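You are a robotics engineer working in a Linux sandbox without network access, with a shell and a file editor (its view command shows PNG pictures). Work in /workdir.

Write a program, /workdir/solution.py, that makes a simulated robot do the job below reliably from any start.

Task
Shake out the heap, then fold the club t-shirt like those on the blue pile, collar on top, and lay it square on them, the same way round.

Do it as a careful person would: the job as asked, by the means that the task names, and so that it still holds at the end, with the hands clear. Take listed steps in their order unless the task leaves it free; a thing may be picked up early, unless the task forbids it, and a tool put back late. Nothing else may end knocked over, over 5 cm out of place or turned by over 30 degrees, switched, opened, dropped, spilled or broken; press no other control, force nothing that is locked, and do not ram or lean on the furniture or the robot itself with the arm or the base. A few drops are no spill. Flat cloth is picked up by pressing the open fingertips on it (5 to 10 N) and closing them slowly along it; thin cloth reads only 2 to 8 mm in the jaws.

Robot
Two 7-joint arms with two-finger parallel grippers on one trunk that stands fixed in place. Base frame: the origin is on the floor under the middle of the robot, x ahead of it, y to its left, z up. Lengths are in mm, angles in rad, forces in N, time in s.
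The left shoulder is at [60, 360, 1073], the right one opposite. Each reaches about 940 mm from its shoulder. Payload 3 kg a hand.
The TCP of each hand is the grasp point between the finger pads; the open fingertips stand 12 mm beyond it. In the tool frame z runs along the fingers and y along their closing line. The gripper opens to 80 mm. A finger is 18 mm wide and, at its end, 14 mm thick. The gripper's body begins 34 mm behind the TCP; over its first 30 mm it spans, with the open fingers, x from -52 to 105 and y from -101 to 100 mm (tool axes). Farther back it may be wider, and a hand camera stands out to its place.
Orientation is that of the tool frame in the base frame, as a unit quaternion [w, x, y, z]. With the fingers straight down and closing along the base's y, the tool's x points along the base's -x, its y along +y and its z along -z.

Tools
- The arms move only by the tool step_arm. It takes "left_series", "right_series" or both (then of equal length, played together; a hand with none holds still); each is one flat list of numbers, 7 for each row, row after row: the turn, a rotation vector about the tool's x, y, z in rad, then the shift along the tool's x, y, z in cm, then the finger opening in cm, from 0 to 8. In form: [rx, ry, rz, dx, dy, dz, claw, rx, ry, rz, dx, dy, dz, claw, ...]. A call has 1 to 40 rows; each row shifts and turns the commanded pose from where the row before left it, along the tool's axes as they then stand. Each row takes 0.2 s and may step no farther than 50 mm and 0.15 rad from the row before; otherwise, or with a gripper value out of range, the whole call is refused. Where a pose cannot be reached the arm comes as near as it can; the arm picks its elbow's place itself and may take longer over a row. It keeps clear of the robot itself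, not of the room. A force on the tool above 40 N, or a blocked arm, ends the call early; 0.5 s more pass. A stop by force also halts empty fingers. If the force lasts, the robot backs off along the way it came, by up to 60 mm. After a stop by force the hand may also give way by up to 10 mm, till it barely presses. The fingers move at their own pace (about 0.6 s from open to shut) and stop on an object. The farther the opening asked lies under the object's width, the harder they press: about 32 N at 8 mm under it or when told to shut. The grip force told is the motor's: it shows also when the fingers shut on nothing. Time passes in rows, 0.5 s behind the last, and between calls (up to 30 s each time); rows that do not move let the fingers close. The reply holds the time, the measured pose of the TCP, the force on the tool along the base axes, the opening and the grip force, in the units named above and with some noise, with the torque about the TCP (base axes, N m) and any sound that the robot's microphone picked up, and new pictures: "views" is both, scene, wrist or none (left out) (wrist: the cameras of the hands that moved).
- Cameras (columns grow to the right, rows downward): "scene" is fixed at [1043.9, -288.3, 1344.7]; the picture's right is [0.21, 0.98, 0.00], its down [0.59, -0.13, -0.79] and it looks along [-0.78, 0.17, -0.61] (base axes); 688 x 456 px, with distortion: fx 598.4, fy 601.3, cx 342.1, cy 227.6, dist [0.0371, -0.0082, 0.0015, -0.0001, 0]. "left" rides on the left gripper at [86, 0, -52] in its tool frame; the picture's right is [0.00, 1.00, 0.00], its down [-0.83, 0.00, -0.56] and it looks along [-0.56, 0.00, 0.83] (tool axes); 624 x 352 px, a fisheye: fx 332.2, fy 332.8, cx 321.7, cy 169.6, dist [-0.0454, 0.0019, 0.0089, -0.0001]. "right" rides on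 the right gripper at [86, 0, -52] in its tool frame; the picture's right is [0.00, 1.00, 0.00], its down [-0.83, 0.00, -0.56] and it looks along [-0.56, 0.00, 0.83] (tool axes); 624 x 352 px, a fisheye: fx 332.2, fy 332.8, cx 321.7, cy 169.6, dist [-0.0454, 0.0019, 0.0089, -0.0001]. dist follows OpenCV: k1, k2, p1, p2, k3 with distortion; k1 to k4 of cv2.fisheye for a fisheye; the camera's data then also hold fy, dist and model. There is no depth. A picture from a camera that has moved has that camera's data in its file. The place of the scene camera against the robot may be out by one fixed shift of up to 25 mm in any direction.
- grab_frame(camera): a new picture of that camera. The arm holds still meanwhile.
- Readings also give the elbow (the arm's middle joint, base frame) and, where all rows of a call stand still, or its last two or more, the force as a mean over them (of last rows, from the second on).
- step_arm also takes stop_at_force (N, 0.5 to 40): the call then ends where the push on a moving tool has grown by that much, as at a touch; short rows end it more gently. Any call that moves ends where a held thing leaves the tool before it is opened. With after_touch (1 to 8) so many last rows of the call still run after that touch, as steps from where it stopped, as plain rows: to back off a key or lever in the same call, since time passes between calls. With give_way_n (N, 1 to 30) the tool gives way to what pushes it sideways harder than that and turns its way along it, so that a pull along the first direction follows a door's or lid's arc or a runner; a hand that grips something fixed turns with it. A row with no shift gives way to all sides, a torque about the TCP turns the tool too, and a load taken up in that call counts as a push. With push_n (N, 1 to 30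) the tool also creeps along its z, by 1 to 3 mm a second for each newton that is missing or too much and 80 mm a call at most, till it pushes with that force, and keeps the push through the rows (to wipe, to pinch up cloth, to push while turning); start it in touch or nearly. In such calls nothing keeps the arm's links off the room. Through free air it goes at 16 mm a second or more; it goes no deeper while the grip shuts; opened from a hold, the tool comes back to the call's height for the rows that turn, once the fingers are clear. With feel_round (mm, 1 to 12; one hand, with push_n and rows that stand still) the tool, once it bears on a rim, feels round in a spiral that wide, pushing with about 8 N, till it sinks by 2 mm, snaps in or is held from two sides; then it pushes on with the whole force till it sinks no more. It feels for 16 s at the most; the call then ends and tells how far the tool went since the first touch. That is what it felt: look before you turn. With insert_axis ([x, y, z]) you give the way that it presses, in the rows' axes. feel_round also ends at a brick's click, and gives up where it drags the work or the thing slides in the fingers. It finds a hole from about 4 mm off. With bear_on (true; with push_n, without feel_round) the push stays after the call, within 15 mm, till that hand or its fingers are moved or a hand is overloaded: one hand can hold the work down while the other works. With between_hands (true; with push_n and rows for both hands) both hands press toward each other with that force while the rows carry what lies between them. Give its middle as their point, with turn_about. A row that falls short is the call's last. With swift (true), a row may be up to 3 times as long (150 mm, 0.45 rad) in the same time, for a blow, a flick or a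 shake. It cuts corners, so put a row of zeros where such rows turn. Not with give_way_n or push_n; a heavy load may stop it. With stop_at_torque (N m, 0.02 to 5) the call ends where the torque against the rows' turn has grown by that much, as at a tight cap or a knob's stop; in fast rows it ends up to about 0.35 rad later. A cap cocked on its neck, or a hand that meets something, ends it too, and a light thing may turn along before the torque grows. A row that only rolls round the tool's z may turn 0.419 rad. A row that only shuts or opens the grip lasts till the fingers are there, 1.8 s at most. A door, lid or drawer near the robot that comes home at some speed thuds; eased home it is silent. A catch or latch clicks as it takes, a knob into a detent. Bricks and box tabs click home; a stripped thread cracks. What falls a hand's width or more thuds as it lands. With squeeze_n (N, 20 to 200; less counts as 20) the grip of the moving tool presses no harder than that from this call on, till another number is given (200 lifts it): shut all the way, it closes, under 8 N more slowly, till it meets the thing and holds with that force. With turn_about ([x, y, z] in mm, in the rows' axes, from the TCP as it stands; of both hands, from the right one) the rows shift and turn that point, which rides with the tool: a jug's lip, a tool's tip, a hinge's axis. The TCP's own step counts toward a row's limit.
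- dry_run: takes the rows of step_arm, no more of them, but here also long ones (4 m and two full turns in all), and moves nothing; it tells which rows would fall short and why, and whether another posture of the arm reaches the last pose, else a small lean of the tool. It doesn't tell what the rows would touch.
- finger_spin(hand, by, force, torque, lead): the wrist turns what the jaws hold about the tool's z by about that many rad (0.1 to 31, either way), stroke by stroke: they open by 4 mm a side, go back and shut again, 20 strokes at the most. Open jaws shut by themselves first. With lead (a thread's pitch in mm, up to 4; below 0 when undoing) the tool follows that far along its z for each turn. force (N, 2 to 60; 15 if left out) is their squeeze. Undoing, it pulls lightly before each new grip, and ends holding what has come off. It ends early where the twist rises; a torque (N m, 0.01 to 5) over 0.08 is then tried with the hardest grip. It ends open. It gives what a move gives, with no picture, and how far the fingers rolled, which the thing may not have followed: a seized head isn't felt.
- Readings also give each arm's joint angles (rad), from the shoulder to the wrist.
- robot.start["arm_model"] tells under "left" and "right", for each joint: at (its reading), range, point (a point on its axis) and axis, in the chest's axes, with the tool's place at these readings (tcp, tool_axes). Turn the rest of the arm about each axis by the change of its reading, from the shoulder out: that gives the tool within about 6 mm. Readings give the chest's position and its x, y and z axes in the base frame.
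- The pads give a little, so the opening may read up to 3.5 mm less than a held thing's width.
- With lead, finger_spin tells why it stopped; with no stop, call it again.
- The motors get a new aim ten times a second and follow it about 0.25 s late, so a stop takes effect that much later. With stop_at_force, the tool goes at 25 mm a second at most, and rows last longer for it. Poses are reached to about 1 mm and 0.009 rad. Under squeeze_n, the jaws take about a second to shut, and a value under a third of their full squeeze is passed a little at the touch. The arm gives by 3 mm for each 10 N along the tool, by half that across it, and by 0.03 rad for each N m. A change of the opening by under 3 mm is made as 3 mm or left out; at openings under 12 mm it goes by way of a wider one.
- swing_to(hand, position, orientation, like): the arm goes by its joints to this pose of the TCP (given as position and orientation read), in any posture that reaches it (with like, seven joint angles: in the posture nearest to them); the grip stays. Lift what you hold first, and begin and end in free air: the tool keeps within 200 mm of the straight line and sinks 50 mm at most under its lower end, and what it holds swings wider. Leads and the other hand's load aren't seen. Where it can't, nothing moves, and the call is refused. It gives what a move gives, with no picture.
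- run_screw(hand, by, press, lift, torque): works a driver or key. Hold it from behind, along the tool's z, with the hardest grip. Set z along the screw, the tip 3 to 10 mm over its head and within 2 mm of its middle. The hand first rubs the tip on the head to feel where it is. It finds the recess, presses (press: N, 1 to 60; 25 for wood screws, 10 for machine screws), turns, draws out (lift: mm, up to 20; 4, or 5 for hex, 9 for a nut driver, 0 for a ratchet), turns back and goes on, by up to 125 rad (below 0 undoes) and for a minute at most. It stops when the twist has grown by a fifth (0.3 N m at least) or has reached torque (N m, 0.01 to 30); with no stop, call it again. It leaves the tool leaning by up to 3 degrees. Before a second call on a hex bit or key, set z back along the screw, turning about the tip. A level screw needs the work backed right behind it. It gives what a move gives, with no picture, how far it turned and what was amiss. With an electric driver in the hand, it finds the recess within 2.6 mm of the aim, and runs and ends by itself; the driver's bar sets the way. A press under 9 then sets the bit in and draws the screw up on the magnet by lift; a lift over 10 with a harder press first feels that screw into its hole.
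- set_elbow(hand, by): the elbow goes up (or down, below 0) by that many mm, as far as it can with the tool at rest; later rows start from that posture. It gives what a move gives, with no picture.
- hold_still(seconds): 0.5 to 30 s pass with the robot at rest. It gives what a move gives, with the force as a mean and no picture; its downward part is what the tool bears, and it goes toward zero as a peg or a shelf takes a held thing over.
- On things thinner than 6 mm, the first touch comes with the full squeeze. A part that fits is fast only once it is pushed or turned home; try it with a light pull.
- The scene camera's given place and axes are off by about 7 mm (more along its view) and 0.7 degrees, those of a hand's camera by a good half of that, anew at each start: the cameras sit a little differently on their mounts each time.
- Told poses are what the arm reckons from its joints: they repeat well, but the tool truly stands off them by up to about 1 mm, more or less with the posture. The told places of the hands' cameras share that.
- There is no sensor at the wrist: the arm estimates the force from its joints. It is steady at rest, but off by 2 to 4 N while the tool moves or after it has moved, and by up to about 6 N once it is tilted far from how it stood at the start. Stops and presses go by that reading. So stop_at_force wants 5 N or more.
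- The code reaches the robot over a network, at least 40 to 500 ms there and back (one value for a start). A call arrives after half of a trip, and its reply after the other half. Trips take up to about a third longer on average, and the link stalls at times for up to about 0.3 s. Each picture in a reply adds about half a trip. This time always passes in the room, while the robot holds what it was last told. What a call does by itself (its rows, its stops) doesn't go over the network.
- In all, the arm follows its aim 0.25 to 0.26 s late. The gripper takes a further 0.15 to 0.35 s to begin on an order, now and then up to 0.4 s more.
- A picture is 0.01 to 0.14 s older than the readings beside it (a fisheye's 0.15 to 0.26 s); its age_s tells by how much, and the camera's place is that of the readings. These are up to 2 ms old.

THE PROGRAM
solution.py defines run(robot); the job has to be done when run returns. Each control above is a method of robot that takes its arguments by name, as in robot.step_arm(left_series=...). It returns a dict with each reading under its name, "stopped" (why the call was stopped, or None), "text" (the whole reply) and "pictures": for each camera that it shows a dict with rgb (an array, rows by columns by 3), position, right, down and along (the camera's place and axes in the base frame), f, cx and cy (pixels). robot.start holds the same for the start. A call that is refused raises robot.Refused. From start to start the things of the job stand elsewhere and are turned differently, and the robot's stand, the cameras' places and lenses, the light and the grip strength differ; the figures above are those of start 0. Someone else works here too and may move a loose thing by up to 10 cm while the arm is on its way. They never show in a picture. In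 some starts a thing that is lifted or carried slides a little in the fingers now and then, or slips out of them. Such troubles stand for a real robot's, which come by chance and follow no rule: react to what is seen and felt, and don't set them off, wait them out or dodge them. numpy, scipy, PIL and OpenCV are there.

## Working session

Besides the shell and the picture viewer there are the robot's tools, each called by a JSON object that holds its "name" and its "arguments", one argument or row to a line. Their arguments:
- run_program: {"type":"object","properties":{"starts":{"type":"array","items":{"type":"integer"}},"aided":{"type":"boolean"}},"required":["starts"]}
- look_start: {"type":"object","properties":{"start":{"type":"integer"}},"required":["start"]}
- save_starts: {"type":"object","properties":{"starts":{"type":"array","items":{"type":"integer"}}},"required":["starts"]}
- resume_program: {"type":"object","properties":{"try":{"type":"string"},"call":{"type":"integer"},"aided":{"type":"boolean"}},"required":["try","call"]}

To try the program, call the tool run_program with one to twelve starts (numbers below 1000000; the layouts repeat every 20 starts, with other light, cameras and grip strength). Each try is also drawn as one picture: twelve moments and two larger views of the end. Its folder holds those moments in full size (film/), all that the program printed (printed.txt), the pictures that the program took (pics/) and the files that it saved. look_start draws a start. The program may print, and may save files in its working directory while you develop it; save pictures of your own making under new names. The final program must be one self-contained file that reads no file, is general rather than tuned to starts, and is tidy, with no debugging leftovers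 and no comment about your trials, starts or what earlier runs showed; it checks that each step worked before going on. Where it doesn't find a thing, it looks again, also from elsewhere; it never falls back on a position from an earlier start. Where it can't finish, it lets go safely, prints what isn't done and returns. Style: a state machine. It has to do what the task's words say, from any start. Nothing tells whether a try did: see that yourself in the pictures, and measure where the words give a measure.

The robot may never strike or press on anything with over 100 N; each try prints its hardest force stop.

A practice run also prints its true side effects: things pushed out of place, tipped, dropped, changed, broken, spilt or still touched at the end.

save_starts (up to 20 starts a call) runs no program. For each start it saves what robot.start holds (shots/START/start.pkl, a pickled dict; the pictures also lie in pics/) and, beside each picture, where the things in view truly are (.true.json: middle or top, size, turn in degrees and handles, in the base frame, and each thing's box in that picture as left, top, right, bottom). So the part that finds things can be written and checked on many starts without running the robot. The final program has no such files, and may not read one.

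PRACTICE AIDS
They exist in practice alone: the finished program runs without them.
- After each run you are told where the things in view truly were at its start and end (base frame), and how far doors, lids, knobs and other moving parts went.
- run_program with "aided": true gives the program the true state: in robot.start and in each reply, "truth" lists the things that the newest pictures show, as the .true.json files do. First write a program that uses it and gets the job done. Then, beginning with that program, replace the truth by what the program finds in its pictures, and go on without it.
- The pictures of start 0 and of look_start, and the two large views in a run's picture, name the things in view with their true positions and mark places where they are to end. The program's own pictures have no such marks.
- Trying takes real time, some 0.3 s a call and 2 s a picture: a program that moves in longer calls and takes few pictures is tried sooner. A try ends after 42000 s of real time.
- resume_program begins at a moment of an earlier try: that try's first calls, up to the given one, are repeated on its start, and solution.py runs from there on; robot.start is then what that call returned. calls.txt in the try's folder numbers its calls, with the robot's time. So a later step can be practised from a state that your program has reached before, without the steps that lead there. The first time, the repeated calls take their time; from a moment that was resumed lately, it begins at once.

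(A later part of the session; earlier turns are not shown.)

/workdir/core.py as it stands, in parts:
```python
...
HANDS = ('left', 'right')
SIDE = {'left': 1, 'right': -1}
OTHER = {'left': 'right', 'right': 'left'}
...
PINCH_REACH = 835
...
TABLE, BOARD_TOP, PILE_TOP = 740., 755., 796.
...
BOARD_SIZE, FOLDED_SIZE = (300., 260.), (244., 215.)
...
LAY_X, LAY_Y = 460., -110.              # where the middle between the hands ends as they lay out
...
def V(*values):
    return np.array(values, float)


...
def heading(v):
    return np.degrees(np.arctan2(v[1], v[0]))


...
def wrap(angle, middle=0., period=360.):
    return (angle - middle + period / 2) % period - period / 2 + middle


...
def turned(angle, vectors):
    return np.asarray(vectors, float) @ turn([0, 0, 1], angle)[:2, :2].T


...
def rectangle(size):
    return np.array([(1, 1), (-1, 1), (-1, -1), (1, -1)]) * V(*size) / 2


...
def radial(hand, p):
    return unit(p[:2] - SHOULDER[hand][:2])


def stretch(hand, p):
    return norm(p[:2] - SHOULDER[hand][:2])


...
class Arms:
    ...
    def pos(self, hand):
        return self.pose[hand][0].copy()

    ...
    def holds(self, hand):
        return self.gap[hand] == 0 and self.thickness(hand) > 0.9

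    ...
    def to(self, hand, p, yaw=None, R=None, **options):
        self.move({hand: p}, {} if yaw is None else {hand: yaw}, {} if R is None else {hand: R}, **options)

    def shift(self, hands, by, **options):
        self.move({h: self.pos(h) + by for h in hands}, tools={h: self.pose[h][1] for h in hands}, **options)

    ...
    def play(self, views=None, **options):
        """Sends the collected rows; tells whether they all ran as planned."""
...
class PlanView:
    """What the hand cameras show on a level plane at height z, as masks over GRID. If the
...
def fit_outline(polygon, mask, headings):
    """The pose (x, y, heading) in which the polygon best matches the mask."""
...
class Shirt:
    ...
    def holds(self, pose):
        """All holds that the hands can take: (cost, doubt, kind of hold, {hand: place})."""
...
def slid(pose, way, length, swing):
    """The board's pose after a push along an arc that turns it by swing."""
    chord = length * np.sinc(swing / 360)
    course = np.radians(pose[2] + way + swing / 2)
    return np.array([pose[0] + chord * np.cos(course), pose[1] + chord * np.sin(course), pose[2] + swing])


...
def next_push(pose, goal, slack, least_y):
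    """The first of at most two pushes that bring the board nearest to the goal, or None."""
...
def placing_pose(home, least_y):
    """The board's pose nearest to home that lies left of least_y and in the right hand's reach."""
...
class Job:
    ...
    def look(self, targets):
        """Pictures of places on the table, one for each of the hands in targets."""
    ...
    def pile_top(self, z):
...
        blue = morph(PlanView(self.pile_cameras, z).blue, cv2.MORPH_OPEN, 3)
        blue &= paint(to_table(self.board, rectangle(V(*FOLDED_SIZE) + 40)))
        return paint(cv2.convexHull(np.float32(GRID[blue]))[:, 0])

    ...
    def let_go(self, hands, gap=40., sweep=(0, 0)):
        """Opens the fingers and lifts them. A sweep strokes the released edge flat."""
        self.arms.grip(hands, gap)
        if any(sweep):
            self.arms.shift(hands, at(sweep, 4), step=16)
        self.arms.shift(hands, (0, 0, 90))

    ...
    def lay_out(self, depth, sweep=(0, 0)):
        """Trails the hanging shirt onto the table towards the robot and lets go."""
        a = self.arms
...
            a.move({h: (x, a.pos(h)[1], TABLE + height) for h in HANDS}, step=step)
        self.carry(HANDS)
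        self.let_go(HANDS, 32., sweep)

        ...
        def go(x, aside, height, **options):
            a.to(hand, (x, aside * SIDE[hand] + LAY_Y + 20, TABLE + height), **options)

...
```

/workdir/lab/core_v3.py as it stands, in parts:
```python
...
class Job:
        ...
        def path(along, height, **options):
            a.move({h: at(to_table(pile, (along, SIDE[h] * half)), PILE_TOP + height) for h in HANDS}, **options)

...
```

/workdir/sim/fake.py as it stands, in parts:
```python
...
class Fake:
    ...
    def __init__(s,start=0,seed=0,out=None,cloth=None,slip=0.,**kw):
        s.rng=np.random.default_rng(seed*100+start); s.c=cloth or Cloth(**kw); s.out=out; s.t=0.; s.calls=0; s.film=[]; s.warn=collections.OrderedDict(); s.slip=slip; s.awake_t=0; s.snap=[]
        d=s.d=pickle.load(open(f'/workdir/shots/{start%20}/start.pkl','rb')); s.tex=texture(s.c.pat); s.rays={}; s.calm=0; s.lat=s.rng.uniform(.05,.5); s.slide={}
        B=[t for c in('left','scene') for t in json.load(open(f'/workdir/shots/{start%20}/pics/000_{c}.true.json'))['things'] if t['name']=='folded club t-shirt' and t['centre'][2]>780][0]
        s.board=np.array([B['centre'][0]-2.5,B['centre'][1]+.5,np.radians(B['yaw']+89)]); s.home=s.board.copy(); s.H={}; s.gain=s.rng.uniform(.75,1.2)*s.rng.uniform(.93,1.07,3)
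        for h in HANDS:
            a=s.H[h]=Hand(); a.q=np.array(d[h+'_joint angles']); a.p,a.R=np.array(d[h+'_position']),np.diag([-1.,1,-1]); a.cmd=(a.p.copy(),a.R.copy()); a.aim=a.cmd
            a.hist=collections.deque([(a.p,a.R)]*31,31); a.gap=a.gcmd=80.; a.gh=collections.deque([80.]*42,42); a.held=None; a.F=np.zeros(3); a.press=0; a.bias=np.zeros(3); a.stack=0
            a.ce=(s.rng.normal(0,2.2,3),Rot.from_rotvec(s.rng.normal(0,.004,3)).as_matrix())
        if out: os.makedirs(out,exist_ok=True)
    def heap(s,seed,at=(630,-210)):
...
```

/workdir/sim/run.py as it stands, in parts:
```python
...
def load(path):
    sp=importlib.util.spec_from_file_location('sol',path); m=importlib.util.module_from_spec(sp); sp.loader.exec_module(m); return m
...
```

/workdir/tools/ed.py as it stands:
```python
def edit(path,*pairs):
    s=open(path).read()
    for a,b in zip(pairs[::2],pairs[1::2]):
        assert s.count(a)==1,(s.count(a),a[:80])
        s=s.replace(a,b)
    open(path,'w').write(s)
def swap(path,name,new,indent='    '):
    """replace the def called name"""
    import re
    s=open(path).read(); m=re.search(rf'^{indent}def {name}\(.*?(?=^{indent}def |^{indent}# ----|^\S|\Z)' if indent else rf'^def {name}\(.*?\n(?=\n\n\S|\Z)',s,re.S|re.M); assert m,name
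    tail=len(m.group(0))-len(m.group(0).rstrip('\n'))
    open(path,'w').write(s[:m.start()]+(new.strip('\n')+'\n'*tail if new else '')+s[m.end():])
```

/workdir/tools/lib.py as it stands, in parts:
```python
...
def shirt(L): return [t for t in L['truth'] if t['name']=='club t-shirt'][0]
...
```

```bash
cd /workdir; sed -n 520,1046p core.py
```

```text
                    yield kind[4] + doubt + more + abs(swing_of(places)) / 10 + 20 * ends_face_down, doubt + more, kind, places

    def end(self, pose, way, v):
        """How far along the shirt its edge lies at v, towards the hem (way -1) or the collar (1)."""
        local = to_local(pose, self.points)
        along = way * local[np.abs(local[:, 1] - v) < 8, 0]
        if not len(along):
            raise Lost('the shirt is too narrow')
        return way * along.max()


def swing_of(places):
    """How far the hands at places must turn to stand across the robot's front."""
    return wrap(90 - heading(places['left'] - places['right']))


def can_take(places):
    in_reach = all(stretch(h, places[h]) < PINCH_REACH for h in HANDS)
    return in_reach and abs(swing_of(places)) < 115 and norm(places['left'] - places['right']) > 190


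# ---------------------------------------------------------------- sliding the pile

PUSHES = (90, -90, 0)       # ways of a push in the board's frame: to its left, its right, ahead


def slid(pose, way, length, swing):
    """The board's pose after a push along an arc that turns it by swing."""
    chord = length * np.sinc(swing / 360)
    course = np.radians(pose[2] + way + swing / 2)
    return np.array([pose[0] + chord * np.cos(course), pose[1] + chord * np.sin(course), pose[2] + swing])


def off_centre(length, swing):
    """How far beside the edge's middle the fingers push, to turn the board by swing."""
    return -np.clip(16000 * np.radians(swing) / (length + 1e-9), -65, 65)


def next_push(pose, goal, slack, least_y):
    """The first of at most two pushes that bring the board nearest to the goal, or None."""
    way, length, bend = (a.ravel() for a in np.meshgrid(PUSHES, np.arange(0, 451, 18.), np.linspace(-1, 1, 9)))
    swing = np.degrees(length * bend / 230)
    effort = 0.5 * (length > 0) + length / 600 + np.abs(swing) / 100

    def miss(poses):
        errors = (np.abs(poses[k] - goal[k]) / slack[k] for k in range(3))
        return sum(np.maximum(e - 0.4, 0) ** 2 + 0.3 * e for e in errors)

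    if (np.abs(pose - goal) < slack).all():
        return None
    first = slid(pose, way, length, swing)
    second = slid(first[:, :, None], way, length, swing)
    x, y = to_table(pose, np.c_[off_centre(length, swing), np.full_like(length, 150)]).T
    allowed = (length > 0) & (first[0] > 530) & (first[0] < 720) & (first[1] > least_y) & (first[1] < 440)
    allowed &= (way != -90) | (x < LAMP_ZONE[0]) | (y < LAMP_ZONE[1])
    cost = np.where(allowed, effort + 0.02 * np.sqrt(miss(first)) + (effort + miss(second)).min(1), np.inf)
    k = np.argmin(cost)
    return (way[k], length[k], swing[k]) if cost[k] < miss(pose) + 1 else None


def placing_pose(home, least_y):
    """The board's pose nearest to home that lies left of least_y and in the right hand's reach."""
    x, y, angle = (a.ravel() for a in np.meshgrid(
        np.arange(560, 700, 10.), np.arange(60, 480, 10.), np.radians(np.arange(-30, 31, 3.))))
    cos, sin = np.cos(angle), np.sin(angle)
    reach = norm(np.c_[x + 85 * (cos + sin), y + 85 * (sin - cos)] - SHOULDER['right'][:2])
    edge = y - (BOARD_SIZE[1] * cos + BOARD_SIZE[0] * np.abs(sin)) / 2
    poses = np.c_[x, y, np.degrees(angle)]
    cost = np.abs(poses - home) @ (1, 1, 2) + 5 * np.maximum(reach - 800, 0) + 100 * np.maximum(least_y - edge, 0)
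    return poses[np.argmin(cost)]


# ---------------------------------------------------------------- the job

class Job:
    """Each state is a method that does one step, checks it and returns the next state."""

    def __init__(self, robot):
        self.arms = Arms(robot)
        self.home = self.board = self.pile_cameras = None
        self.shirt = self.shirt_pose = None
        self.holder = self.tip = None
        self.misses = self.hangs = 0
        self.taken = []
        self.opened = self.placed = False

    # ---- looking

    def look(self, targets):
        """Pictures of places on the table, one for each of the hands in targets."""
        a, R = self.arms, tool(0, -11)
        a.gap.update({h: 80. for h in targets})
        goals = {h: V(x - 165, y, TABLE + 540) - R @ CAMERA for h, (x, y) in targets.items()}
        for _ in range(3):
            a.travel(goals, dict.fromkeys(targets, 0), dict.fromkeys(targets, R))
            a.wait(targets, 1)
            ran = a.play(views='wrist')
            if not any([a.unwind(h, goals[h], R) for h in targets]) and ran:
                return [a.reply['pictures'][h] for h in targets]
        raise Stuck('the hands cannot be raised')

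    def rest(self, hand):
        self.arms.to(hand, (400, 370 * SIDE[hand], 1120), 0)

    def see_pile(self):
        """Finds the board and the pile on it, looking from several places if need be."""
        guess = V(640, 150) if self.board is None else self.board[:2]
        face = rectangle(V(*BOARD_SIZE) - 8)
        for shift in ((0, 0), (0, 0), (0, 150), (0, -120), (80, 0), (0, 300)):
            target = np.clip(guess + shift, (580, 0), (800, 520))
            cameras = self.look({'left': target, 'right': (600, min(target[1] - 300, -190))})[:1]
            view = PlanView(cameras, BOARD_TOP)
            board = fit_outline(face, view.covered, range(-90, 90, 10))
            edges = to_table(board, along_edges(face))
            if np.mean(np.abs(edge_distance(view.covered)(edges)) < 9) < 0.55:
                continue
            guess = board[:2]
            if norm(guess - target) > 110:
                continue
            emblem = paint(to_table(board, rectangle(V(*FOLDED_SIZE) - 30))) & view.yellow
            if self.board is not None:
                board[2] = wrap(board[2], self.board[2], 180)
            elif emblem.any() and to_local(board, GRID[emblem].mean(0))[0] > 0:
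                board[2] = wrap(board[2] + 180)
            self.board, self.pile_cameras = board, cameras
            return
        raise Stuck('the pile was not found')

    def pile_top(self, z):
        """What the pile covered, at the height z, when the board was last seen."""
        blue = morph(PlanView(self.pile_cameras, z).blue, cv2.MORPH_OPEN, 3)
        blue &= paint(to_table(self.board, rectangle(V(*FOLDED_SIZE) + 40)))
        return paint(cv2.convexHull(np.float32(GRID[blue]))[:, 0])

    def see_shirt(self, targets=None, z=TABLE + 5):
        """Finds the shirt on the table, looking from several places if need be."""
        targets = targets or {'left': (630, 30), 'right': (630, -230)}
        for shift in ((0, 0), (70, -130), (-60, 130)):
            view = PlanView(self.look({h: V(*p) + shift for h, p in targets.items()}), z, self.board)
            mask = largest(view.blue)
            if area(mask) > 6000:
                self.shirt = Shirt(mask, view)
                return self.shirt
        raise Stuck('the shirt was not found')

    # ---- sliding the pile

    def push(self, way, length, swing):
        """Pushes the board by its edge with the open fingers, as far along the arc as they reach.
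        They come in low and slowly where the lamp is near. Tells whether nothing was in the way."""
        a, depth = self.arms, BOARD_SIZE[0 if way == 0 else 1] / 2
        over = PILE_TOP + (65 if self.placed else 34)

        def fingers(share, back, z=BOARD_TOP + 2):
            pose = slid(self.board, way, length * share, swing * share) + (0, 0, way)
            yaw = wrap(pose[2] - 180, 90 if way == -90 else -90)
            place = to_table(pose, (-depth - 5 - back, off_centre(length, swing)))
            return at(place, z), yaw, tool(yaw, -42 if self.placed else -24)

        def reaches(hand, share, back):
            p, _, R = fingers(share, back)
            return not too_far(hand, p, R)

        hand = 'right' if way == 0 and self.board[1] < 280 or not reaches('left', 0, 22) else 'left'
        shares = [share for share in np.linspace(0, 1, int(length / 33) + 2) if not share or reaches(hand, share, 9)]
        self.rest(OTHER[hand])
        free = True
        if fingers(0, 22)[0][1] > LAMP_ZONE[1]:
            for z in (TABLE + 200, over):
                a.to(hand, *fingers(0, -70, z))
            if a.play():
                a.to(hand, *fingers(0, 22, over))
                free = a.play(stop_at_force=15)
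        else:
            a.to(hand, *fingers(0, 22, TABLE + 170))
        if free:
            for point in ((0, 22), *((share, 9) for share in shares), (shares[-1], 25), (shares[-1], 25, over)):
                a.to(hand, *fingers(*point))
            free = a.play()
        if free:
            self.board = slid(self.board, way, length * shares[-1], swing * shares[-1])
        a.shift([hand], (0, 0, max(over - a.pos(hand)[2], 0)))
        a.shift([hand], (-50, -50 * (a.pos(hand)[1] > LAMP_ZONE[1]), 40))
        return free

    def slide_pile(self, goal, slack, least_y):
        """Pushes the board towards the goal; gives how far off it ends."""
        blocked = 0
        for _ in range(6):
            push = next_push(self.board, V(*goal), V(*slack), least_y)
            if push is None or blocked > 1:
                break
            blocked += not self.push(*push)
            self.see_pile()
        return np.abs(self.board - goal)

    # ---- handling cloth

    def carry(self, hands, **options):
        """Plays the rows and makes sure that the cloth is still held."""
        ran = self.arms.play(**options)
        if not all(self.arms.holds(h) for h in hands):
            raise Lost('the cloth is not in the fingers')
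        if not ran and 'stop_at_force' not in options:
            raise Lost('a hand was stopped')

    def pinch(self, places, yaws, inward=(0, 0), roll=0., opening=44., floor=TABLE):
        """Presses the open fingertips on the cloth, shuts them and lifts a little. With roll,
        the fingers point inward so that the outer one reaches under a thick edge."""
        a = self.arms
        holding = {h: a.pos(h) for h in HANDS if a.holds(h)}
        tools = postures({**holding, **{h: at(p, floor + 12) for h, p in places.items()}}, {**a.yaw, **yaws})
        goals = {}
        for h, p in places.items():
            tools[h] = R = tipped(tools[h], inward, roll)
            goals[h] = at(p, floor + np.abs(R[2]) @ (9, opening / 2 + 7, 12))
            a.gap[h] = opening
        above = {h: p + (0, 0, 60) for h, p in goals.items()}
        if holding:
            a.move({**holding, **above}, yaws, tools)
        else:
            a.travel(above, yaws, tools)
        a.shift(places, (0, 0, -48))
        a.shift(places, (0, 0, -12), rows=2)
        a.grip(places, 0.)
        a.shift(places, (0, 0, 22))
        self.carry([*holding, *places])

    def pinch_along(self, places, line, swing=0.):
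        """Pinches {hand: place} as pegs would along a line, so that the hands can then turn by
        swing. A hand that has to lean far closes across its lean instead."""
        yaws = {h: heading(radial(h, p)) if stretch(h, p) > 780 else
                wrap(heading(line), easy_yaw(h, p) + 5 - swing / 2, 180) for h, p in places.items()}
        self.pinch(places, yaws)

    def pinch_pair(self, places):
        self.pinch_along(places, places['left'] - places['right'], swing_of(places))

    def shake(self, hands):
        a = self.arms
        a.wait(hands)
        for h in hands:
            p, R = a.pose[h]
            for swing in (-1, -1.3, -0.3, 0.6, 0, -1, -1.3, -0.6, 0):
                a.row(h, p + V(70 * swing, 0, -25 * abs(swing)), R)
        self.carry(hands, swift=True)

    def let_go(self, hands, gap=40., sweep=(0, 0)):
        """Opens the fingers and lifts them. A sweep strokes the released edge flat."""
        self.arms.grip(hands, gap)
        if any(sweep):
            self.arms.shift(hands, at(sweep, 4), step=16)
        self.arms.shift(hands, (0, 0, 90))

    def swing_pair(self, middle, course, span):
        """Carries both hands to either side of middle, the left one towards course, turning
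        them with the cloth as far as the wrists allow. They rise mostly after they have turned."""
        a = self.arms
        line, yaws = a.span(), dict(a.yaw)
        start, swing = a.pos('right') + line / 2, wrap(course - heading(line))
        for share in np.linspace(0, 1, 2 + int(abs(swing) / 30))[1:]:
            half = at(towards(heading(line) + share * swing), 0) * (norm(line) + share * (span - norm(line))) / 2
            goals = {h: start + V(share, share, share ** 2) * (middle - start) + SIDE[h] * half for h in HANDS}
            a.move(goals, {h: np.clip(yaws[h] + share * swing, *(easy_yaw(h, goals[h]) + V(-130, 145))) for h in HANDS})

    def hang(self, depth, longest=0.):
        """Lifts the shirt across the robot's front, draws it taut if the cloth between the hands
        may be up to longest, and shakes it."""
        a = self.arms
        span = max(norm(a.span()) - 15, 215) if longest else norm(a.span())
        self.swing_pair(V(640, LAY_Y, TABLE + depth + 55), 90, span)
        self.carry(HANDS)
        if longest:
            a.move({h: a.pos(h) + (0, SIDE[h] * max(longest - span, 20) / 2, 0) for h in HANDS}, step=15)
            self.carry(HANDS, stop_at_force=5)
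            a.move({h: a.pos(h) - (0, SIDE[h] * 10, 0) for h in HANDS})
        self.shake(HANDS)

    def lay_out(self, depth, sweep=(0, 0)):
        """Trails the hanging shirt onto the table towards the robot and lets go."""
        a = self.arms
        for x, height, step in ((895, depth + 25, 40), (LAY_X + 65, 80, 42), (LAY_X, 22, 32)):
            a.move({h: (x, a.pos(h)[1], TABLE + height) for h in HANDS}, step=step)
        self.carry(HANDS)
        self.let_go(HANDS, 32., sweep)

    def fold_over(self, ends, rest):
        """Carries the held edge over in a low arch to {hand: place}, rest above the table."""
        a = self.arms
        starts = {h: a.pos(h)[:2] for h in HANDS}
        for share, rise in ((0.12, 0.15), (0.42, 0.38), (0.58, 0.38), (0.85, 0.14), (1, 0)):
            a.move({h: at(starts[h] + share * (ends[h] - starts[h]),
                          TABLE + max(rest, 22 + rise * norm(ends[h] - starts[h]))) for h in HANDS}, step=30)
        self.carry(HANDS)

    # ---- states

    def find_pile(self):
        self.see_pile()
        self.home = self.board.copy()
        return self.clear_table

    def clear_table(self):
        if self.slide_pile(BOARD_ASIDE, (35, 28, 15), 0)[1] > 60:
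            raise Stuck('the pile could not be slid aside')
        return self.shake_out

    def shake_out(self):
        """The right hand takes the heap by its top, shakes it and trails it out."""
        a, points = self.arms, self.see_shirt().points
        middle = points[np.argmin(norm(points - points.mean(0)))]
        height = 13 if self.shirt.share > 0.3 else (92, 50, 13)[min(self.misses, 2)]
        a.gap['right'] = 50.
        a.move({'left': (400, 370, 1120), 'right': at(middle, TABLE + height + 75)})
        a.shift(['right'], (0, 0, -75), step=30)
        a.grip(['right'], 0.)
        a.shift(['right'], (0, 0, 40))
        a.play()
        if not a.holds('right'):
            self.misses += 1
            return self.shake_out
        a.shift(['right'], (0, 0, 100))
        a.to('right', (630, 60, TABLE + 500))
        self.carry(['right'])
        self.shake(['right'])
        a.to('right', (610, 160, TABLE + 400), step=35)
        a.to('right', (610, -230, TABLE + 75), step=42)
        a.to('right', (610, -310, TABLE + 35), step=35)
        self.let_go(['right'])
        self.holder, self.tip = 'left', self.see_shirt().sharpest_corner(range(60, 121, 15))
        return self.hang_from_tip

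    def begin_again(self):
        """Chooses a corner to hang the shirt from."""
        self.tip = self.shirt.sharpest_corner(range(110, 251, 20))
        self.holder = min(HANDS, key=lambda h: stretch(h, self.tip[0]))
        return self.hang_from_tip

    def hang_from_tip(self):
        """One hand hangs the shirt from a corner, shakes it and trails it out to its own side."""
        a, hand = self.arms, self.holder
        if stretch(hand, self.tip[0]) > PINCH_REACH:
            return self.shake_out

        def go(x, aside, height, **options):
            a.to(hand, (x, aside * SIDE[hand] + LAY_Y + 20, TABLE + height), **options)

        self.rest(OTHER[hand])
        self.pinch_along({hand: self.tip[0]}, self.tip[1])
        a.shift([hand], (0, 0, 100))
        go(630, -20, 630, yaw=-60 if hand == 'left' else 10)
        self.carry([hand])
        self.shake([hand])
        go(500, -220, 560, step=40)
        go(740, 225, 150, yaw=-75 if hand == 'left' else -15, step=42)
        go(800, 335, 95, step=35)
        self.carry([hand])
        return self.stretch_ends

    def stretch_ends(self):
        """The free hand takes the corner that hung lowest. If the two are the shirt's far ends,
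        it is stretched between them and laid down; else it is hung from the new corner."""
        a, holder, free = self.arms, self.holder, OTHER[self.holder]
        shirt = self.see_shirt({free: (630, 90 * SIDE[free] + LAY_Y + 20)})
        end = shirt.inside(shirt.outermost(V(-0.45, SIDE[free])))
        self.hangs += 1
        long = norm(end[0] - a.pos(holder)[:2]) > 475 - 30 * self.hangs
        if not long or a.thickness(holder) > ONE_CORNER + self.hangs - 1 or stretch(free, end[0]) > PINCH_REACH:
            self.let_go([holder])
            self.holder, self.tip = free, end
            return self.hang_from_tip
        self.pinch_along({free: end[0]}, end[1])
        self.hang(335, 590)
        self.lay_out(335)
        self.hangs, self.taken = 0, []
        return self.spread

    def spread(self):
        """Shakes and lays out the shirt by its best pair of corners, until it lies open and face up."""
        shirt = self.see_shirt()
        self.shirt_pose = pose = shirt.locate()
        self.opened |= shirt.share > 0.8
        if self.opened and shirt.face_up and self.lies_open(pose):
            return self.fold_first_side
        holds = [(cost + 12 * max(self.taken[-5:].count(kind) - 2, 0), *rest, kind, places) for cost, *rest, kind, places in shirt.holds(pose)]
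        cost, doubt, kind, places = min(holds, key=lambda hold: hold[0], default=(np.inf, 0, None, None))
        self.errors = cost, doubt, kind, places
        if cost > 190 or len(self.taken) > 6 and shirt.share < 0.6:
            return self.begin_again
        self.taken.append(kind)
        self.pinch_pair(places)
        self.hang(kind[3], 500 if doubt > 35 else 0)
        self.lay_out(kind[3])
        return self.spread

    def fold_line(self, pose):
        """Where to pinch the hem and the shoulder on the line of the far side's fold."""
        shirt = self.shirt
        hem, top = HEM_FOLD + BEND, FOLD + BEND + to_local(pose, shirt.emblem)[1] / 2
        return {'left': to_table(pose, (shirt.end(pose, -1, hem) + 12, hem)),
                'right': to_table(pose, (shirt.end(pose, 1, top) - 20, top))}

    def lies_open(self, pose):
        """Whether the shirt lies crosswise, with its hem to the left and its far side flat."""
        side = np.linspace((25, HEM[1]), (230, HEM[1]), 8)
        hem = np.linspace((0, HEM[1] - 25), (0, HEM_FOLD), 4)
        top = np.array([(375, 225), SEAM, (442, FOLD), NECK])
        errors = self.errors = [*(self.shirt.misfit(pose, part) for part in (side, hem, top)),
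                                norm(to_local(pose, self.shirt.emblem) - EMBLEM)]
        return all(V(*errors) < (18, 22, 22, 40)) and abs(wrap(pose[2] + 90)) < 60 and can_take(self.fold_line(pose))

    def fold_first_side(self):
        """Lifts the shirt on the line of a side fold, so that the side falls onto its back, and
        lays it face down."""
        a = self.arms
        self.pinch_pair(self.fold_line(self.shirt_pose))
        self.swing_pair(V(760, LAY_Y - 15, TABLE + 430), 90, norm(a.span()) + 4)
        self.lay_out(370, sweep=(-48, 0))
        return self.check_first_side

    def check_first_side(self):
        shirt = self.see_shirt()
        self.shirt_pose = pose = fit_outline(outline(OPEN_HALF, FOLDED_HALF), shirt.mask, range(-105, -74, 5))
        side = np.linspace((25, HEM[1]), (230, HEM[1]), 8)
        hem = np.linspace((0, HEM[1] - 25), (0, -HEM_FOLD + 25), 8)
        top = np.array([(375, 225), SEAM, (442, FOLD), NECK, NECK * (1, -1), (449, 15 - FOLD)])
        fold = np.linspace((30, -HEM_FOLD), (400, -FOLD), 12)
        errors = self.errors = [shirt.misfit(pose, part) for part in (side, hem, top, fold)]
        return self.fold_other_side if all(V(*errors) < (20, 24, 22, 22)) and not shirt.face_up else self.spread

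    def fold_other_side(self):
        """Folds the far side over by its hem corner and its sleeve."""
        pose = self.shirt_pose
        places = {h: self.shirt.part(pose, name, 1)[0] for h, name in zip(HANDS, ('hem', 'sleeve'))}
        if not can_take(places):
            return self.spread
        self.pinch_along(places, towards(pose[2]))
        ends = {}
        for h, fold in zip(HANDS, (HEM_FOLD, FOLD)):
            u, v = to_local(pose, places[h])
            ends[h] = to_table(pose, (u, 2 * fold - v + SLACK[h]))
        self.fold_over(ends, 26)
        self.let_go(HANDS, 36., sweep=(-30, 0))
        return self.check_strip

    def check_strip(self):
        shirt = self.see_shirt(z=TABLE + 7)
        self.shirt_pose = pose = fit_outline(outline(FOLDED_HALF, FOLDED_HALF), shirt.mask, self.shirt_pose[2] + V(-8, 0, 8))
        local = to_local(pose, shirt.points)
        beyond = np.r_[local.max(0) - (NECK[0], FOLD), (0, -FOLD) - local.min(0)]
        missing = shirt.distance(to_table(pose, along_edges(outline(FOLDED_HALF, FOLDED_HALF)))).max()
        self.errors = [*beyond, missing]
        return self.bring_pile if beyond.max() < 16 and missing < 28 else self.spread

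    def bring_pile(self):
        """Slides the board to where both hands reach over the pile."""
        goal = placing_pose(self.home, self.shirt.points[:, 1].max() + 18)
        self.see_pile()
        self.slide_pile(goal, (25, 16, 10), goal[1] - 12)
        return self.lay_on_pile

    def lay_on_pile(self):
        """Lifts the strip by its shoulders and lays it on the pile: the hem near the far edge, then
        to the near edge and back, so that the collar ends on top."""
        a, shirt, pose, half, opening = self.arms, self.shirt, self.shirt_pose, FOLD - 22, 50
        self.pile = pile = fit_outline(rectangle(FOLDED_SIZE), self.pile_top(PILE_TOP - 4), [self.board[2]])
        held = np.mean([shirt.end(pose, 1, -SIDE[h] * half) for h in HANDS]) + 7 - opening
        hem, neck = shirt.end(pose, -1, 0), to_local(pose, shirt.points)[:, 0].max()
        self.pinch({h: to_table(pose, (held + opening / 2, -SIDE[h] * half)) for h in HANDS},
                   dict.fromkeys(HANDS, wrap(pose[2] + 90)), opening=opening)
        length, edge = held - hem, FOLDED_SIZE[0] / 2
        end, start = edge - (neck - held), neck - hem - 3 * edge - 12
        a.shift(HANDS, at(-90 * towards(pose[2]), 90), step=35)
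        self.swing_pair(at(to_table(pose, (hem + 90, 0)), TABLE + length + 20), pile[2] + 90, 2 * half)
        a.shift(HANDS, (0, 0, PILE_TOP - TABLE + 25), step=35)

        def over(u, height, step):
            a.move({h: at(to_table(pile, (u, SIDE[h] * half)), PILE_TOP + height) for h in HANDS}, step=step)

        over(start, length + 45, 25)
        a.wait(HANDS, 4)
        self.carry(HANDS)
        over(start, length + 8, 15)
        over(-edge - 5, length + 10 - start - edge, 25)
        over(end - 50, 85, 25)
        over(end, 36, 20)
        self.carry(HANDS)
        self.let_go(HANDS, 40., 60 * towards(pile[2]))
        self.placed = True
        return self.check_result

    def check_result(self):
        self.see_pile()
        return self.return_pile

    def return_pile(self):
        self.slide_pile(self.home, (22, 22, 12), self.home[1] - 60)
        return None

    def recover(self):
        """Lays down what is still held, over the table, and begins again from how it lies."""
        a = self.arms
        held = [h for h in HANDS if a.holds(h)]
        for h in held:
            if a.pos(h)[2] > TABLE + 120:
                a.shift(held, V(600 - a.pos(h)[0], 0, TABLE + 100 - a.pos(h)[2]), step=35)
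        self.let_go(HANDS)
        a.play()
        return self.spread

    def run(self, state=None):
        state = state or self.find_pile
        while state:
            try:
                if self.arms.reply['t'] > 1000 and state != self.return_pile:
                    raise Stuck('the shirt could not be folded in time')
                state = state()
            except Lost as trouble:
                print('Trying again:', trouble)
                state = self.recover
            except Stuck as trouble:
                print('Not done:', trouble)
                state = None


def run(robot):
    Job(robot).run()
```

```bash
cd /workdir; cat tools/tail.py tools/build.sh tools/two.sh tools/batch.sh tools/ed.py tools/tops.py; cat lab/e3.py; ls runs lab view fruns | head -150
```

```text
# ================================================================ practice only
import sys as _sys, time as _time
_T0 = _time.time(); _LIMIT = int(__import__('os').environ.get('LIM', 300))
_play = Arms.play
def _noisy_play(self, views=None, **options):
    want = {h: self.pose[h][0] for h in HANDS if self.rows[h]}; n = max(map(len, self.rows.values())); t = self.reply['t']
    real = not hasattr(self.robot, 'pile_boxes')
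    ok = _play(self, views or ('both' if real and _noisy_play.t0 else None), **options); L = self.reply
    f = _sys._getframe(1); name = f.f_code.co_name if f.f_code.co_name != 'carry' else f.f_back.f_code.co_name
    _noisy_play.calls += (n + 39) // 40
    if real and 'scene' in L.get('pictures', {}): cv2.imwrite(f'scene_{_noisy_play.calls:03d}.png', L['pictures']['scene']['rgb'][..., ::-1])
    if n: print(f" #{_noisy_play.calls} {name[:9]} n{n} {L['t']:.0f}+{L['t'] - t - n * .2:.1f}", *[f"{h[0]}{np.round(L[h + '_position']).astype(int).tolist()}e{norm(V(*L[h + '_position']) - want[h]):.0f} g{L[h + '_finger_gap']:.1f} q{L[h + '_joint angles'][4]:.1f},{L[h + '_joint angles'][5]:.1f}".replace(', ', ',') for h in want], (L['stopped'] or '')[8:70],
                *[l[:170] for l in L['text'].split('\n') if 'out of reach' in l or 'meet' in l])
    if L['t'] > _LIMIT + _noisy_play.t0: raise SystemError('practice limit')
    return ok
_noisy_play.calls = 0; _noisy_play.t0 = 0
Arms.play = _noisy_play
def _r(e): return str([np.round(x).astype(int).tolist() if isinstance(x, (float, np.floating, np.ndarray)) else {k[0]: np.round(v).astype(int).tolist() for k, v in x.items()} if isinstance(x, dict) else x for x in e]).replace(' ', '').replace("'", '')
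def _trace(cls, name):
    f = getattr(cls, name)
    def g(self, *a, **k):
        if name in ('fold_first_side',): _noisy_play.t0 = int(__import__('os').environ.get('LIM', 150))
        r = f(self, *a, **k); L = self.arms.reply if cls is Job else None
        if name == 'locate': print('  fit', np.round(r), 'up' if self.face_up else 'down', 'share', round(self.share, 2))
        elif name == 'lies_open': print('  open', r, _r(self.errors))
        elif name == 'see_pile': print('  board', np.round(self.board), [(t['centre'][:2], round(t['yaw'] + 90)) for t in L.get('truth') or [] if t['name'] == 'shirt board'])
        elif name == 'see_shirt':
            for t in L.get('truth') or []:
                if t['name'] == 'club t-shirt' and 'own_corners' in t: print('  own', str(np.array(t['own_corners'] + [t['neck']], int).tolist()).replace(' ', ''), t.get('lies_open'))
        else: print('==', name, '->', r and r.__name__, _r(self.errors) if name in ('spread', 'check_first_side', 'check_strip') else '', f"t{L['t']:.0f} r{_time.time() - _T0:.0f}")
        return r
    g.__name__ = name; setattr(cls, name, g)
_trace(Shirt, 'locate')
for _n in 'lies_open see_pile see_shirt clear_table shake_out begin_again hang_from_tip stretch_ends spread fold_first_side check_first_side fold_other_side check_strip bring_pile lay_on_pile check_result return_pile'.split(): _trace(Job, _n)
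#!/bin/bash
cd /workdir; cat core.py tools/tail.py > dev.py
#!/bin/bash
# two.sh prog s1 seed1 s2 seed2
cd /workdir; (python3 sim/run.py $1 $2 $3 > f1.txt 2>&1 & python3 sim/run.py $1 $4 $5 > f2.txt 2>&1; wait)
python3 -c "
import cv2,numpy as np
cv2.imwrite('view/a.png',np.concatenate([cv2.imread('fruns/$2_$3/film.png'),cv2.imread('fruns/$4_$5/film.png')]))"
#!/bin/bash
# batch.sh prog tag first last : surrogate runs start=n%20 seed=n
cd /workdir; mkdir -p batch/$2
seq $3 $4 | xargs -P2 -I{} sh -c "python3 sim/run.py $1 \$(({} % 20)) {} > batch/$2/{}.txt 2>&1"
def edit(path,*pairs):
    s=open(path).read()
    for a,b in zip(pairs[::2],pairs[1::2]):
        assert s.count(a)==1,(s.count(a),a[:80])
        s=s.replace(a,b)
    open(path,'w').write(s)
def swap(path,name,new,indent='    '):
    """replace the def called name"""
    import re
    s=open(path).read(); m=re.search(rf'^{indent}def {name}\(.*?(?=^{indent}def |^{indent}# ----|^\S|\Z)' if indent else rf'^def {name}\(.*?\n(?=\n\n\S|\Z)',s,re.S|re.M); assert m,name
    tail=len(m.group(0))-len(m.group(0).rstrip('\n'))
    open(path,'w').write(s[:m.start()]+(new.strip('\n')+'\n'*tail if new else '')+s[m.end():])
import sys,glob,os; sys.path.insert(0,'/workdir/tools')
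from geo import *; from mont import mont
def tops(run,s=2.0,x0=370,x1=1000,y0=-420,y1=340,z=743):
    out=[]; d=run+'/pics' if os.path.isdir(run+'/pics') else run
    for n in sorted({os.path.basename(f)[:3] for f in glob.glob(d+'/???_*.png')}):
        C=[load(f) for f in (f'{d}/{n}_left.png',f'{d}/{n}_right.png') if os.path.exists(f)]
        C=[c for c in C if abs(c['position'][2]-1280)<12 and abs(c['along'][2]+.92)<.02 and c['position'][1]<100]
        if not C: continue
        X,Y=np.meshgrid(np.arange(x1,x0,-s),np.arange(y1,y0,-s),indexing='ij'); acc=0; W=1e-9
        for c in C:
            uv=project(c,np.stack([X,Y,np.full_like(X,z)],-1)); u,v=uv[...,0],uv[...,1]; a=np.abs(u-c['cx'])
            w=((u>1)&(u<622)&(v>1)&(v<350))*np.where((v>228)&(a>80)&(a<160+.9*(v-228)),1e-4,1)*np.exp(-a/25)*1e6
            acc=acc+ortho(c,z,x0,x1,y0,y1,s)*w[...,None]; W=W+w
        out.append((n,grid((acc/W[...,None]).astype(np.uint8),x1,y1,s)))
    return out
if __name__=='__main__':
    A=[a for a in sys.argv[1:] if '=' not in a]; K=dict(a.split('=') for a in sys.argv[1:] if '=' in a)
    T=[(r[-7:]+' '+t[0],t[1]) for r in A for t in tops(r,float(K.get('s',2.5))) if int(K.get('a',0))<=int(t[0])<=int(K.get('b',999))]
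    mont([t[1] for t in T],'/workdir/view/a.png',int(K.get('c',5)),1,[t[0] for t in T])
# back half from a flat shirt
import sys; sys.path.insert(0,'/workdir/lab')
from lab import *
m=load('/workdir/dev.py'); V=m.V; k=int(sys.argv[1])
L=Lab(m,c=(10.,13.,16.)[k%3],start=k,seed=k); j,a=L.flat((625,-115),-90,k%2==0); L.autosave(f'/workdir/view/e{k}.png',7)
j.home=V(*L.r.home[:2],np.degrees(L.r.home[2])); j.board=V(580,400,0)
see=j.see_shirt
def see2(*p,**q): r=see(*p,**q); L.shot('look',centre=(620,-120,740)); return r
j.see_shirt=see2
car=j.carry
def car2(*p,**q):
    car(*p,**q)
    if sys._getframe(1).f_code.co_name=='lay_on_pile': L.shot('hang','x'); L.shot('hang','y')
j.carry=car2
j.return_pile=lambda:(L.shot('pile',centre=np.r_[L.r.board[:2],800],scale=.9),L.box(V(*L.r.board[:2],np.degrees(L.r.board[2])),scale=.9),print(L.r.score()))[2]
j.run(j.spread)
fruns:
0_20
0_40
10_30
10_50
11_2
11_31
11_51
12_32
12_52
13_3
13_33
13_53
14_34
14_54
15_35
15_55
16_36
16_56
17_37
17_57
18_1
18_38
18_58
19_39
19_59
1_21
1_41
2_22
2_42
3_23
3_43
4_24
4_44
5_25
5_45
6_1
6_26
6_46
7_27
7_47
8_28
8_48
9_29
9_49

lab:
b1.py
back.py
bias.py
cal.py
core_v3.py
core_v4a.py
core_v4b.py
core_v5.py
dry.py
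e1.py
e2.py
e3.py
est.py
fold_far_side_12.npy
fold_far_side_16.npy
fold_hem_12.npy
fold_hem_16.npy
lab.py
masks.py
mk6.py
pile.py
samples.py
strip12.npy
strip18.npy
xfer.py

runs:
002_start3
003_start3
004_start0
004_start1
004_start2
004_start3
005_start6
005_start9
006_start11
006_start18
007_start0
008_start0
009_start11
009_start18
exp006.py

view:
a.png
all_left.png
all_right.png
all_scene.png
b.png
cal0.png
cal1.png
cal2.png
cal3.png
cal4.png
cal5.png
e0.png
e1.png
e12.png
e18.png
e1_12.png
e1_18.png
e2_12.png
e2_18.png
l0.png
l3.png
o.png
```

```bash
cd /workdir; cat > /tmp/e.py <<'EOF'
import sys; sys.path.insert(0,'tools')
from ed import *
edit('core.py',
"""        self.pile = pile = fit_outline(rectangle(FOLDED_SIZE), self.pile_top(PILE_TOP - 4), [self.board[2]])
""","""        pile = self.board
""",
# lay farther from the edge where the hold is rough
"""    def lay_out(self, depth, sweep=(0, 0)):
        \"\"\"Trails the hanging shirt onto the table towards the robot and lets go.\"\"\"
        a = self.arms
        for x, height, step in ((895, depth + 25, 40), (LAY_X + 65, 80, 42), (LAY_X, 22, 32)):""",
"""    def lay_out(self, depth, end=LAY_X, sweep=(0, 0)):
        \"\"\"Trails the hanging shirt onto the table towards the robot, up to x = end, and lets go.\"\"\"
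        a = self.arms
        for x, height, step in ((895, depth + 25, 40), (end + 65, 80, 42), (end, 22, 32)):""",
"        self.lay_out(335)\n","        self.lay_out(335, LAY_X + 40)\n",
"        self.lay_out(kind[3])\n","        self.lay_out(kind[3], LAY_X + 15 * (doubt > 35))\n",
"""            a.to(hand, (x, aside * SIDE[hand] + LAY_Y + 20, TABLE + height), **options)""",
"""            a.to(hand, (x, aside * SIDE[hand] + LAY_Y, TABLE + height), **options)""",
"""        go(630, -20, 630, yaw=-60 if hand == 'left' else 10)""","""        go(630, 0, 630, yaw=-60 if hand == 'left' else 10)""",
"""        go(500, -220, 560, step=40)
        go(740, 225, 150, yaw=-75 if hand == 'left' else -15, step=42)
        go(800, 335, 95, step=35)""","""        go(520, -160, 560, step=40)
        go(745, 215, 150, yaw=-75 if hand == 'left' else -15, step=42)
        go(800, 310, 90, step=35)""",
"""{free: (630, 90 * SIDE[free] + LAY_Y + 20)})""","""{free: (630, 70 * SIDE[free] + LAY_Y)})""",
"""            self.let_go([holder])
            self.holder""","""            a.shift([holder], (0, -SIDE[holder] * 25, -55))
            self.let_go([holder])
            self.holder""",
"""            view = PlanView(self.look({h: V(*p) + shift for h, p in targets.items()}), z, self.board)""",
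"""            places = {h: V(*p) + shift * V(1, shift[1] * SIDE[h] > 0) for h, p in targets.items()}
            view = PlanView(self.look(places), z, self.board)""",
"""        if cost > 190 or len(self.taken) > 6 and shirt.share < 0.6:""","""        if cost > 190 or shirt.share < (0.6 if len(self.taken) > 6 else 0.42):""",
"""    in_reach = all(stretch(h, places[h]) < PINCH_REACH for h in HANDS)
    return in_reach and""","""    for h in HANDS:
        back, aside = turned(-heading(radial(h, places[h])), places[h] - places[OTHER[h]])
        if stretch(h, places[h]) > (700 if back > 0 and abs(aside) < 110 else PINCH_REACH):
            return False
    return""",
)
swap('core.py','recover','''
    def recover(self):
        """Lays down what is still held, well on the table, and begins again from how it lies."""
        a = self.arms
        held = [h for h in HANDS if a.holds(h)]
        if held:
            x, y, z = np.mean([a.pos(h) for h in held], 0)
            if z > TABLE + 120:
                a.shift(held, (700 - x, LAY_Y - y, 0), step=35)
                a.shift(held, (-170, 0, TABLE + 60 - z), step=35)
            else:
                a.shift(held, (max(490 - x, 0), 0, 0), step=20)
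            a.play()
        self.let_go(HANDS)
        a.play()
        return self.spread
''')
EOF
python3 /tmp/e.py; tools/build.sh; cat > /tmp/p.py <<'EOF'
import sys,json,glob; sys.path.insert(0,'/workdir')
import numpy as np, core as m
for k in range(20):
    T=json.load(open(glob.glob(f'/workdir/shots/{k}/pics/*scene.true.json')[0]))
    T=T if isinstance(T,list) else T.get('things',T)
    b=[t for t in T if t['name']=='shirt board'][0]
    pose=home=np.array([*b['centre'][:2],m.wrap(b['yaw']+90,0,180)]); out=[]
    def plan(pose,goal,slack,least):
        o=[]
        for _ in range(6):
            p=m.next_push(pose,m.V(*goal),m.V(*slack),least)
            if p is None: break
            o.append(np.round(p).astype(int).tolist()); pose=m.slid(pose,*p)
        return pose,o
    pose,o1=plan(pose,m.BOARD_ASIDE,(35,28,15),0)
    g=m.placing_pose(home,118); p2,o2=plan(pose,g,(25,16,10),g[1]-12)
    p3,o3=plan(p2,home,(22,22,12),home[1]-60)
    print(k,np.round(home),o1,np.round(pose),'|',np.round(g),o2,np.round(p2),'|',o3,np.round(p3-home))
EOF
python3 /tmp/p.py
```

```text
0 [636. 106. -16.] [[90, 180, 45], [90, 126, -24]] [580. 400.   5.] | [580. 270.  -9.] [[-90, 126, -16]] [574. 274. -10.] | [[-90, 144, 0], [0, 90, -6]] [-0.  6.  0.]
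1 [654. 132.  26.] [[90, 288, -18]] [570. 406.   8.] | [580. 250.   0.] [[-90, 162, -10]] [579. 245.  -2.] | [[-90, 144, 27], [0, 54, 0]] [ 2. -4. -1.]
2 [599. 204.   1.] [[90, 198, 0]] [596. 402.   1.] | [580. 250.   0.] [[-90, 144, 0]] [598. 258.   1.] | [[-90, 54, 0]] [ 0. -0.  0.]
3 [664. 134. -12.] [[90, 180, 45], [90, 108, -27]] [597. 407.   6.] | [580. 270.  -9.] [[-90, 144, -18]] [589. 264. -12.] | [[-90, 108, 0], [0, 108, 0]] [8. 2. 0.]
4 [682. 141. -13.] [[-90, 108, 27], [90, 378, 0]] [592. 401.  14.] | [580. 270.  -9.] [[-90, 126, -24]] [597. 276. -10.] | [[-90, 126, 0], [0, 108, 0]] [ 0. -7.  3.]
5 [646. 167. -16.] [[-90, 90, 22], [90, 324, 0]] [602. 400.   6.] | [580. 270.  -9.] [[-90, 126, -16]] [599. 274.  -9.] | [[-90, 90, -6], [0, 72, 0]] [4. 1. 1.]
6 [634.  83.  14.] [[90, 108, 0], [90, 216, -13]] [581. 402.   1.] | [580. 250.   0.] [[-90, 144, 0]] [582. 258.   1.] | [[-90, 180, 11], [0, 36, 2]] [2. 4. 0.]
7 [678. 193.   9.] [[90, 108, 27], [90, 126, -31]] [594. 409.   5.] | [580. 250.   0.] [[-90, 162, -10]] [593. 247.  -6.] | [[0, 72, 13], [-90, 54, 0]] [-6.  2. -1.]Traceback (most recent call last):
  File "/tmp/p.py", line 6, in <module>
    b=[t for t in T if t['name']=='shirt board'][0]
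      ~~~~~~~~~~~~~~~~~~~~~~~~~~~~~~~~~~~~~~~~~~^^^
IndexError: list index out of range
```

```bash
cd /workdir; python3 - <<'EOF'
import sys; sys.path.insert(0,'tools')
from ed import *
edit('core.py',"(35, 28, 15), 0)[1] > 60","(35, 28, 15), self.home[1])[1] > 60")
EOF
tools/build.sh; time LIM=330 tools/two.sh dev.py 0 20 11 31; grep -E "^==|Trying|Not done|Error|score|fit|open" f1.txt | cut -c1-200; echo; grep -E "^==|Trying|Not done|Error|score|fit|open" f2.txt | cut -c1-200; tail -3 f1.txt f2.txt
```

```text
== clear_table -> shake_out  t24 r9
== shake_out -> hang_from_tip  t45 r21
== hang_from_tip -> stretch_ends  t64 r33
== stretch_ends -> hang_from_tip  t66 r35
== hang_from_tip -> stretch_ends  t89 r49
== stretch_ends -> hang_from_tip  t92 r51
== hang_from_tip -> stretch_ends  t113 r65
== stretch_ends -> spread  t134 r81
  fit [606. -10. 227.] down share 0.44
== spread -> spread [80,76,(hem,shoulder,1,425,0),{l:[713,-134],r:[478,-351]}] t159 r96
  fit [255. -61. 347.] down share 0.54
== spread -> spread [73,16,(shoulder,shoulder,-1,405,55),{l:[679,-13],r:[612,-276]}] t180 r109
  fit [ 607. -137.  168.] down share 0.42
== spread -> begin_again [105,58,(hem,hem,-1,445,45),{l:[626,28],r:[520,-269]}] t184 r111
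== begin_again -> hang_from_tip  t184 r111
== hang_from_tip -> stretch_ends  t203 r122
== stretch_ends -> hang_from_tip  t205 r124
Trying again: the cloth is not in the fingers
  fit [ 610. -194.  100.] down share 0.27
== spread -> begin_again [-9223372036854775808,0,None,None] t219 r131
== begin_again -> hang_from_tip  t219 r131
== hang_from_tip -> stretch_ends  t238 r143
== stretch_ends -> hang_from_tip  t240 r145
Trying again: the cloth is not in the fingers
  fit [785. 112. 189.] down share 0.25
== spread -> begin_again [221,195,(hem,shoulder,1,425,0),{l:[756,272],r:[586,162]}] t256 r153
== begin_again -> hang_from_tip  t256 r153
== hang_from_tip -> stretch_ends  t275 r167
== stretch_ends -> hang_from_tip  t277 r169
Trying again: the cloth is not in the fingers
  fit [408. 280.  30.] down share 0.15
== spread -> begin_again [202,155,(hem,hem,-1,445,45),{l:[442,340],r:[525,143]}] t291 r174
== begin_again -> hang_from_tip  t291 r174
== hang_from_tip -> stretch_ends  t311 r186
    if L['t'] > _LIMIT + _noisy_play.t0: raise SystemError('practice limit')
SystemError: practice limit

== clear_table -> shake_out  t77 r8
== shake_out -> shake_out  t85 r10
== shake_out -> hang_from_tip  t106 r26
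== hang_from_tip -> stretch_ends  t127 r37
== stretch_ends -> hang_from_tip  t129 r39
Trying again: the cloth is not in the fingers
  fit [370.  -0.  15.] down share 0.42
== spread -> begin_again [81,24,(shoulder,shoulder,-1,405,55),{l:[736,244],r:[799,-36]}] t145 r46
== begin_again -> hang_from_tip  t145 r46
== hang_from_tip -> stretch_ends  t164 r60
== stretch_ends -> hang_from_tip  t167 r62
== hang_from_tip -> stretch_ends  t188 r76
== stretch_ends -> spread  t211 r96
  fit [ 343. -279.   75.] down share 0.33
== spread -> begin_again [119,44,(shoulder,hem,1,425,75),{l:[577,82],r:[531,-319]}] t216 r99
== begin_again -> hang_from_tip  t216 r99
== hang_from_tip -> stretch_ends  t236 r110
== stretch_ends -> hang_from_tip  t239 r112
== hang_from_tip -> stretch_ends  t261 r125
== stretch_ends -> hang_from_tip  t263 r128
Trying again: the cloth is not in the fingers
  fit [657. 517. 213.] down share 0.19
== spread -> begin_again [222,167,(shoulder,shoulder,-1,405,55),{l:[442,414],r:[442,168]}] t277 r133
== begin_again -> hang_from_tip  t277 r133
== hang_from_tip -> stretch_ends  t298 r144
== stretch_ends -> hang_from_tip  t300 r146
== hang_from_tip -> stretch_ends  t322 r159
== stretch_ends -> hang_from_tip  t326 r162
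    if L['t'] > _LIMIT + _noisy_play.t0: raise SystemError('practice limit')
SystemError: practice limit
real	3m25.979s
user	6m7.876s
sys	0m1.253s
tail: option used in invalid context -- 3
```

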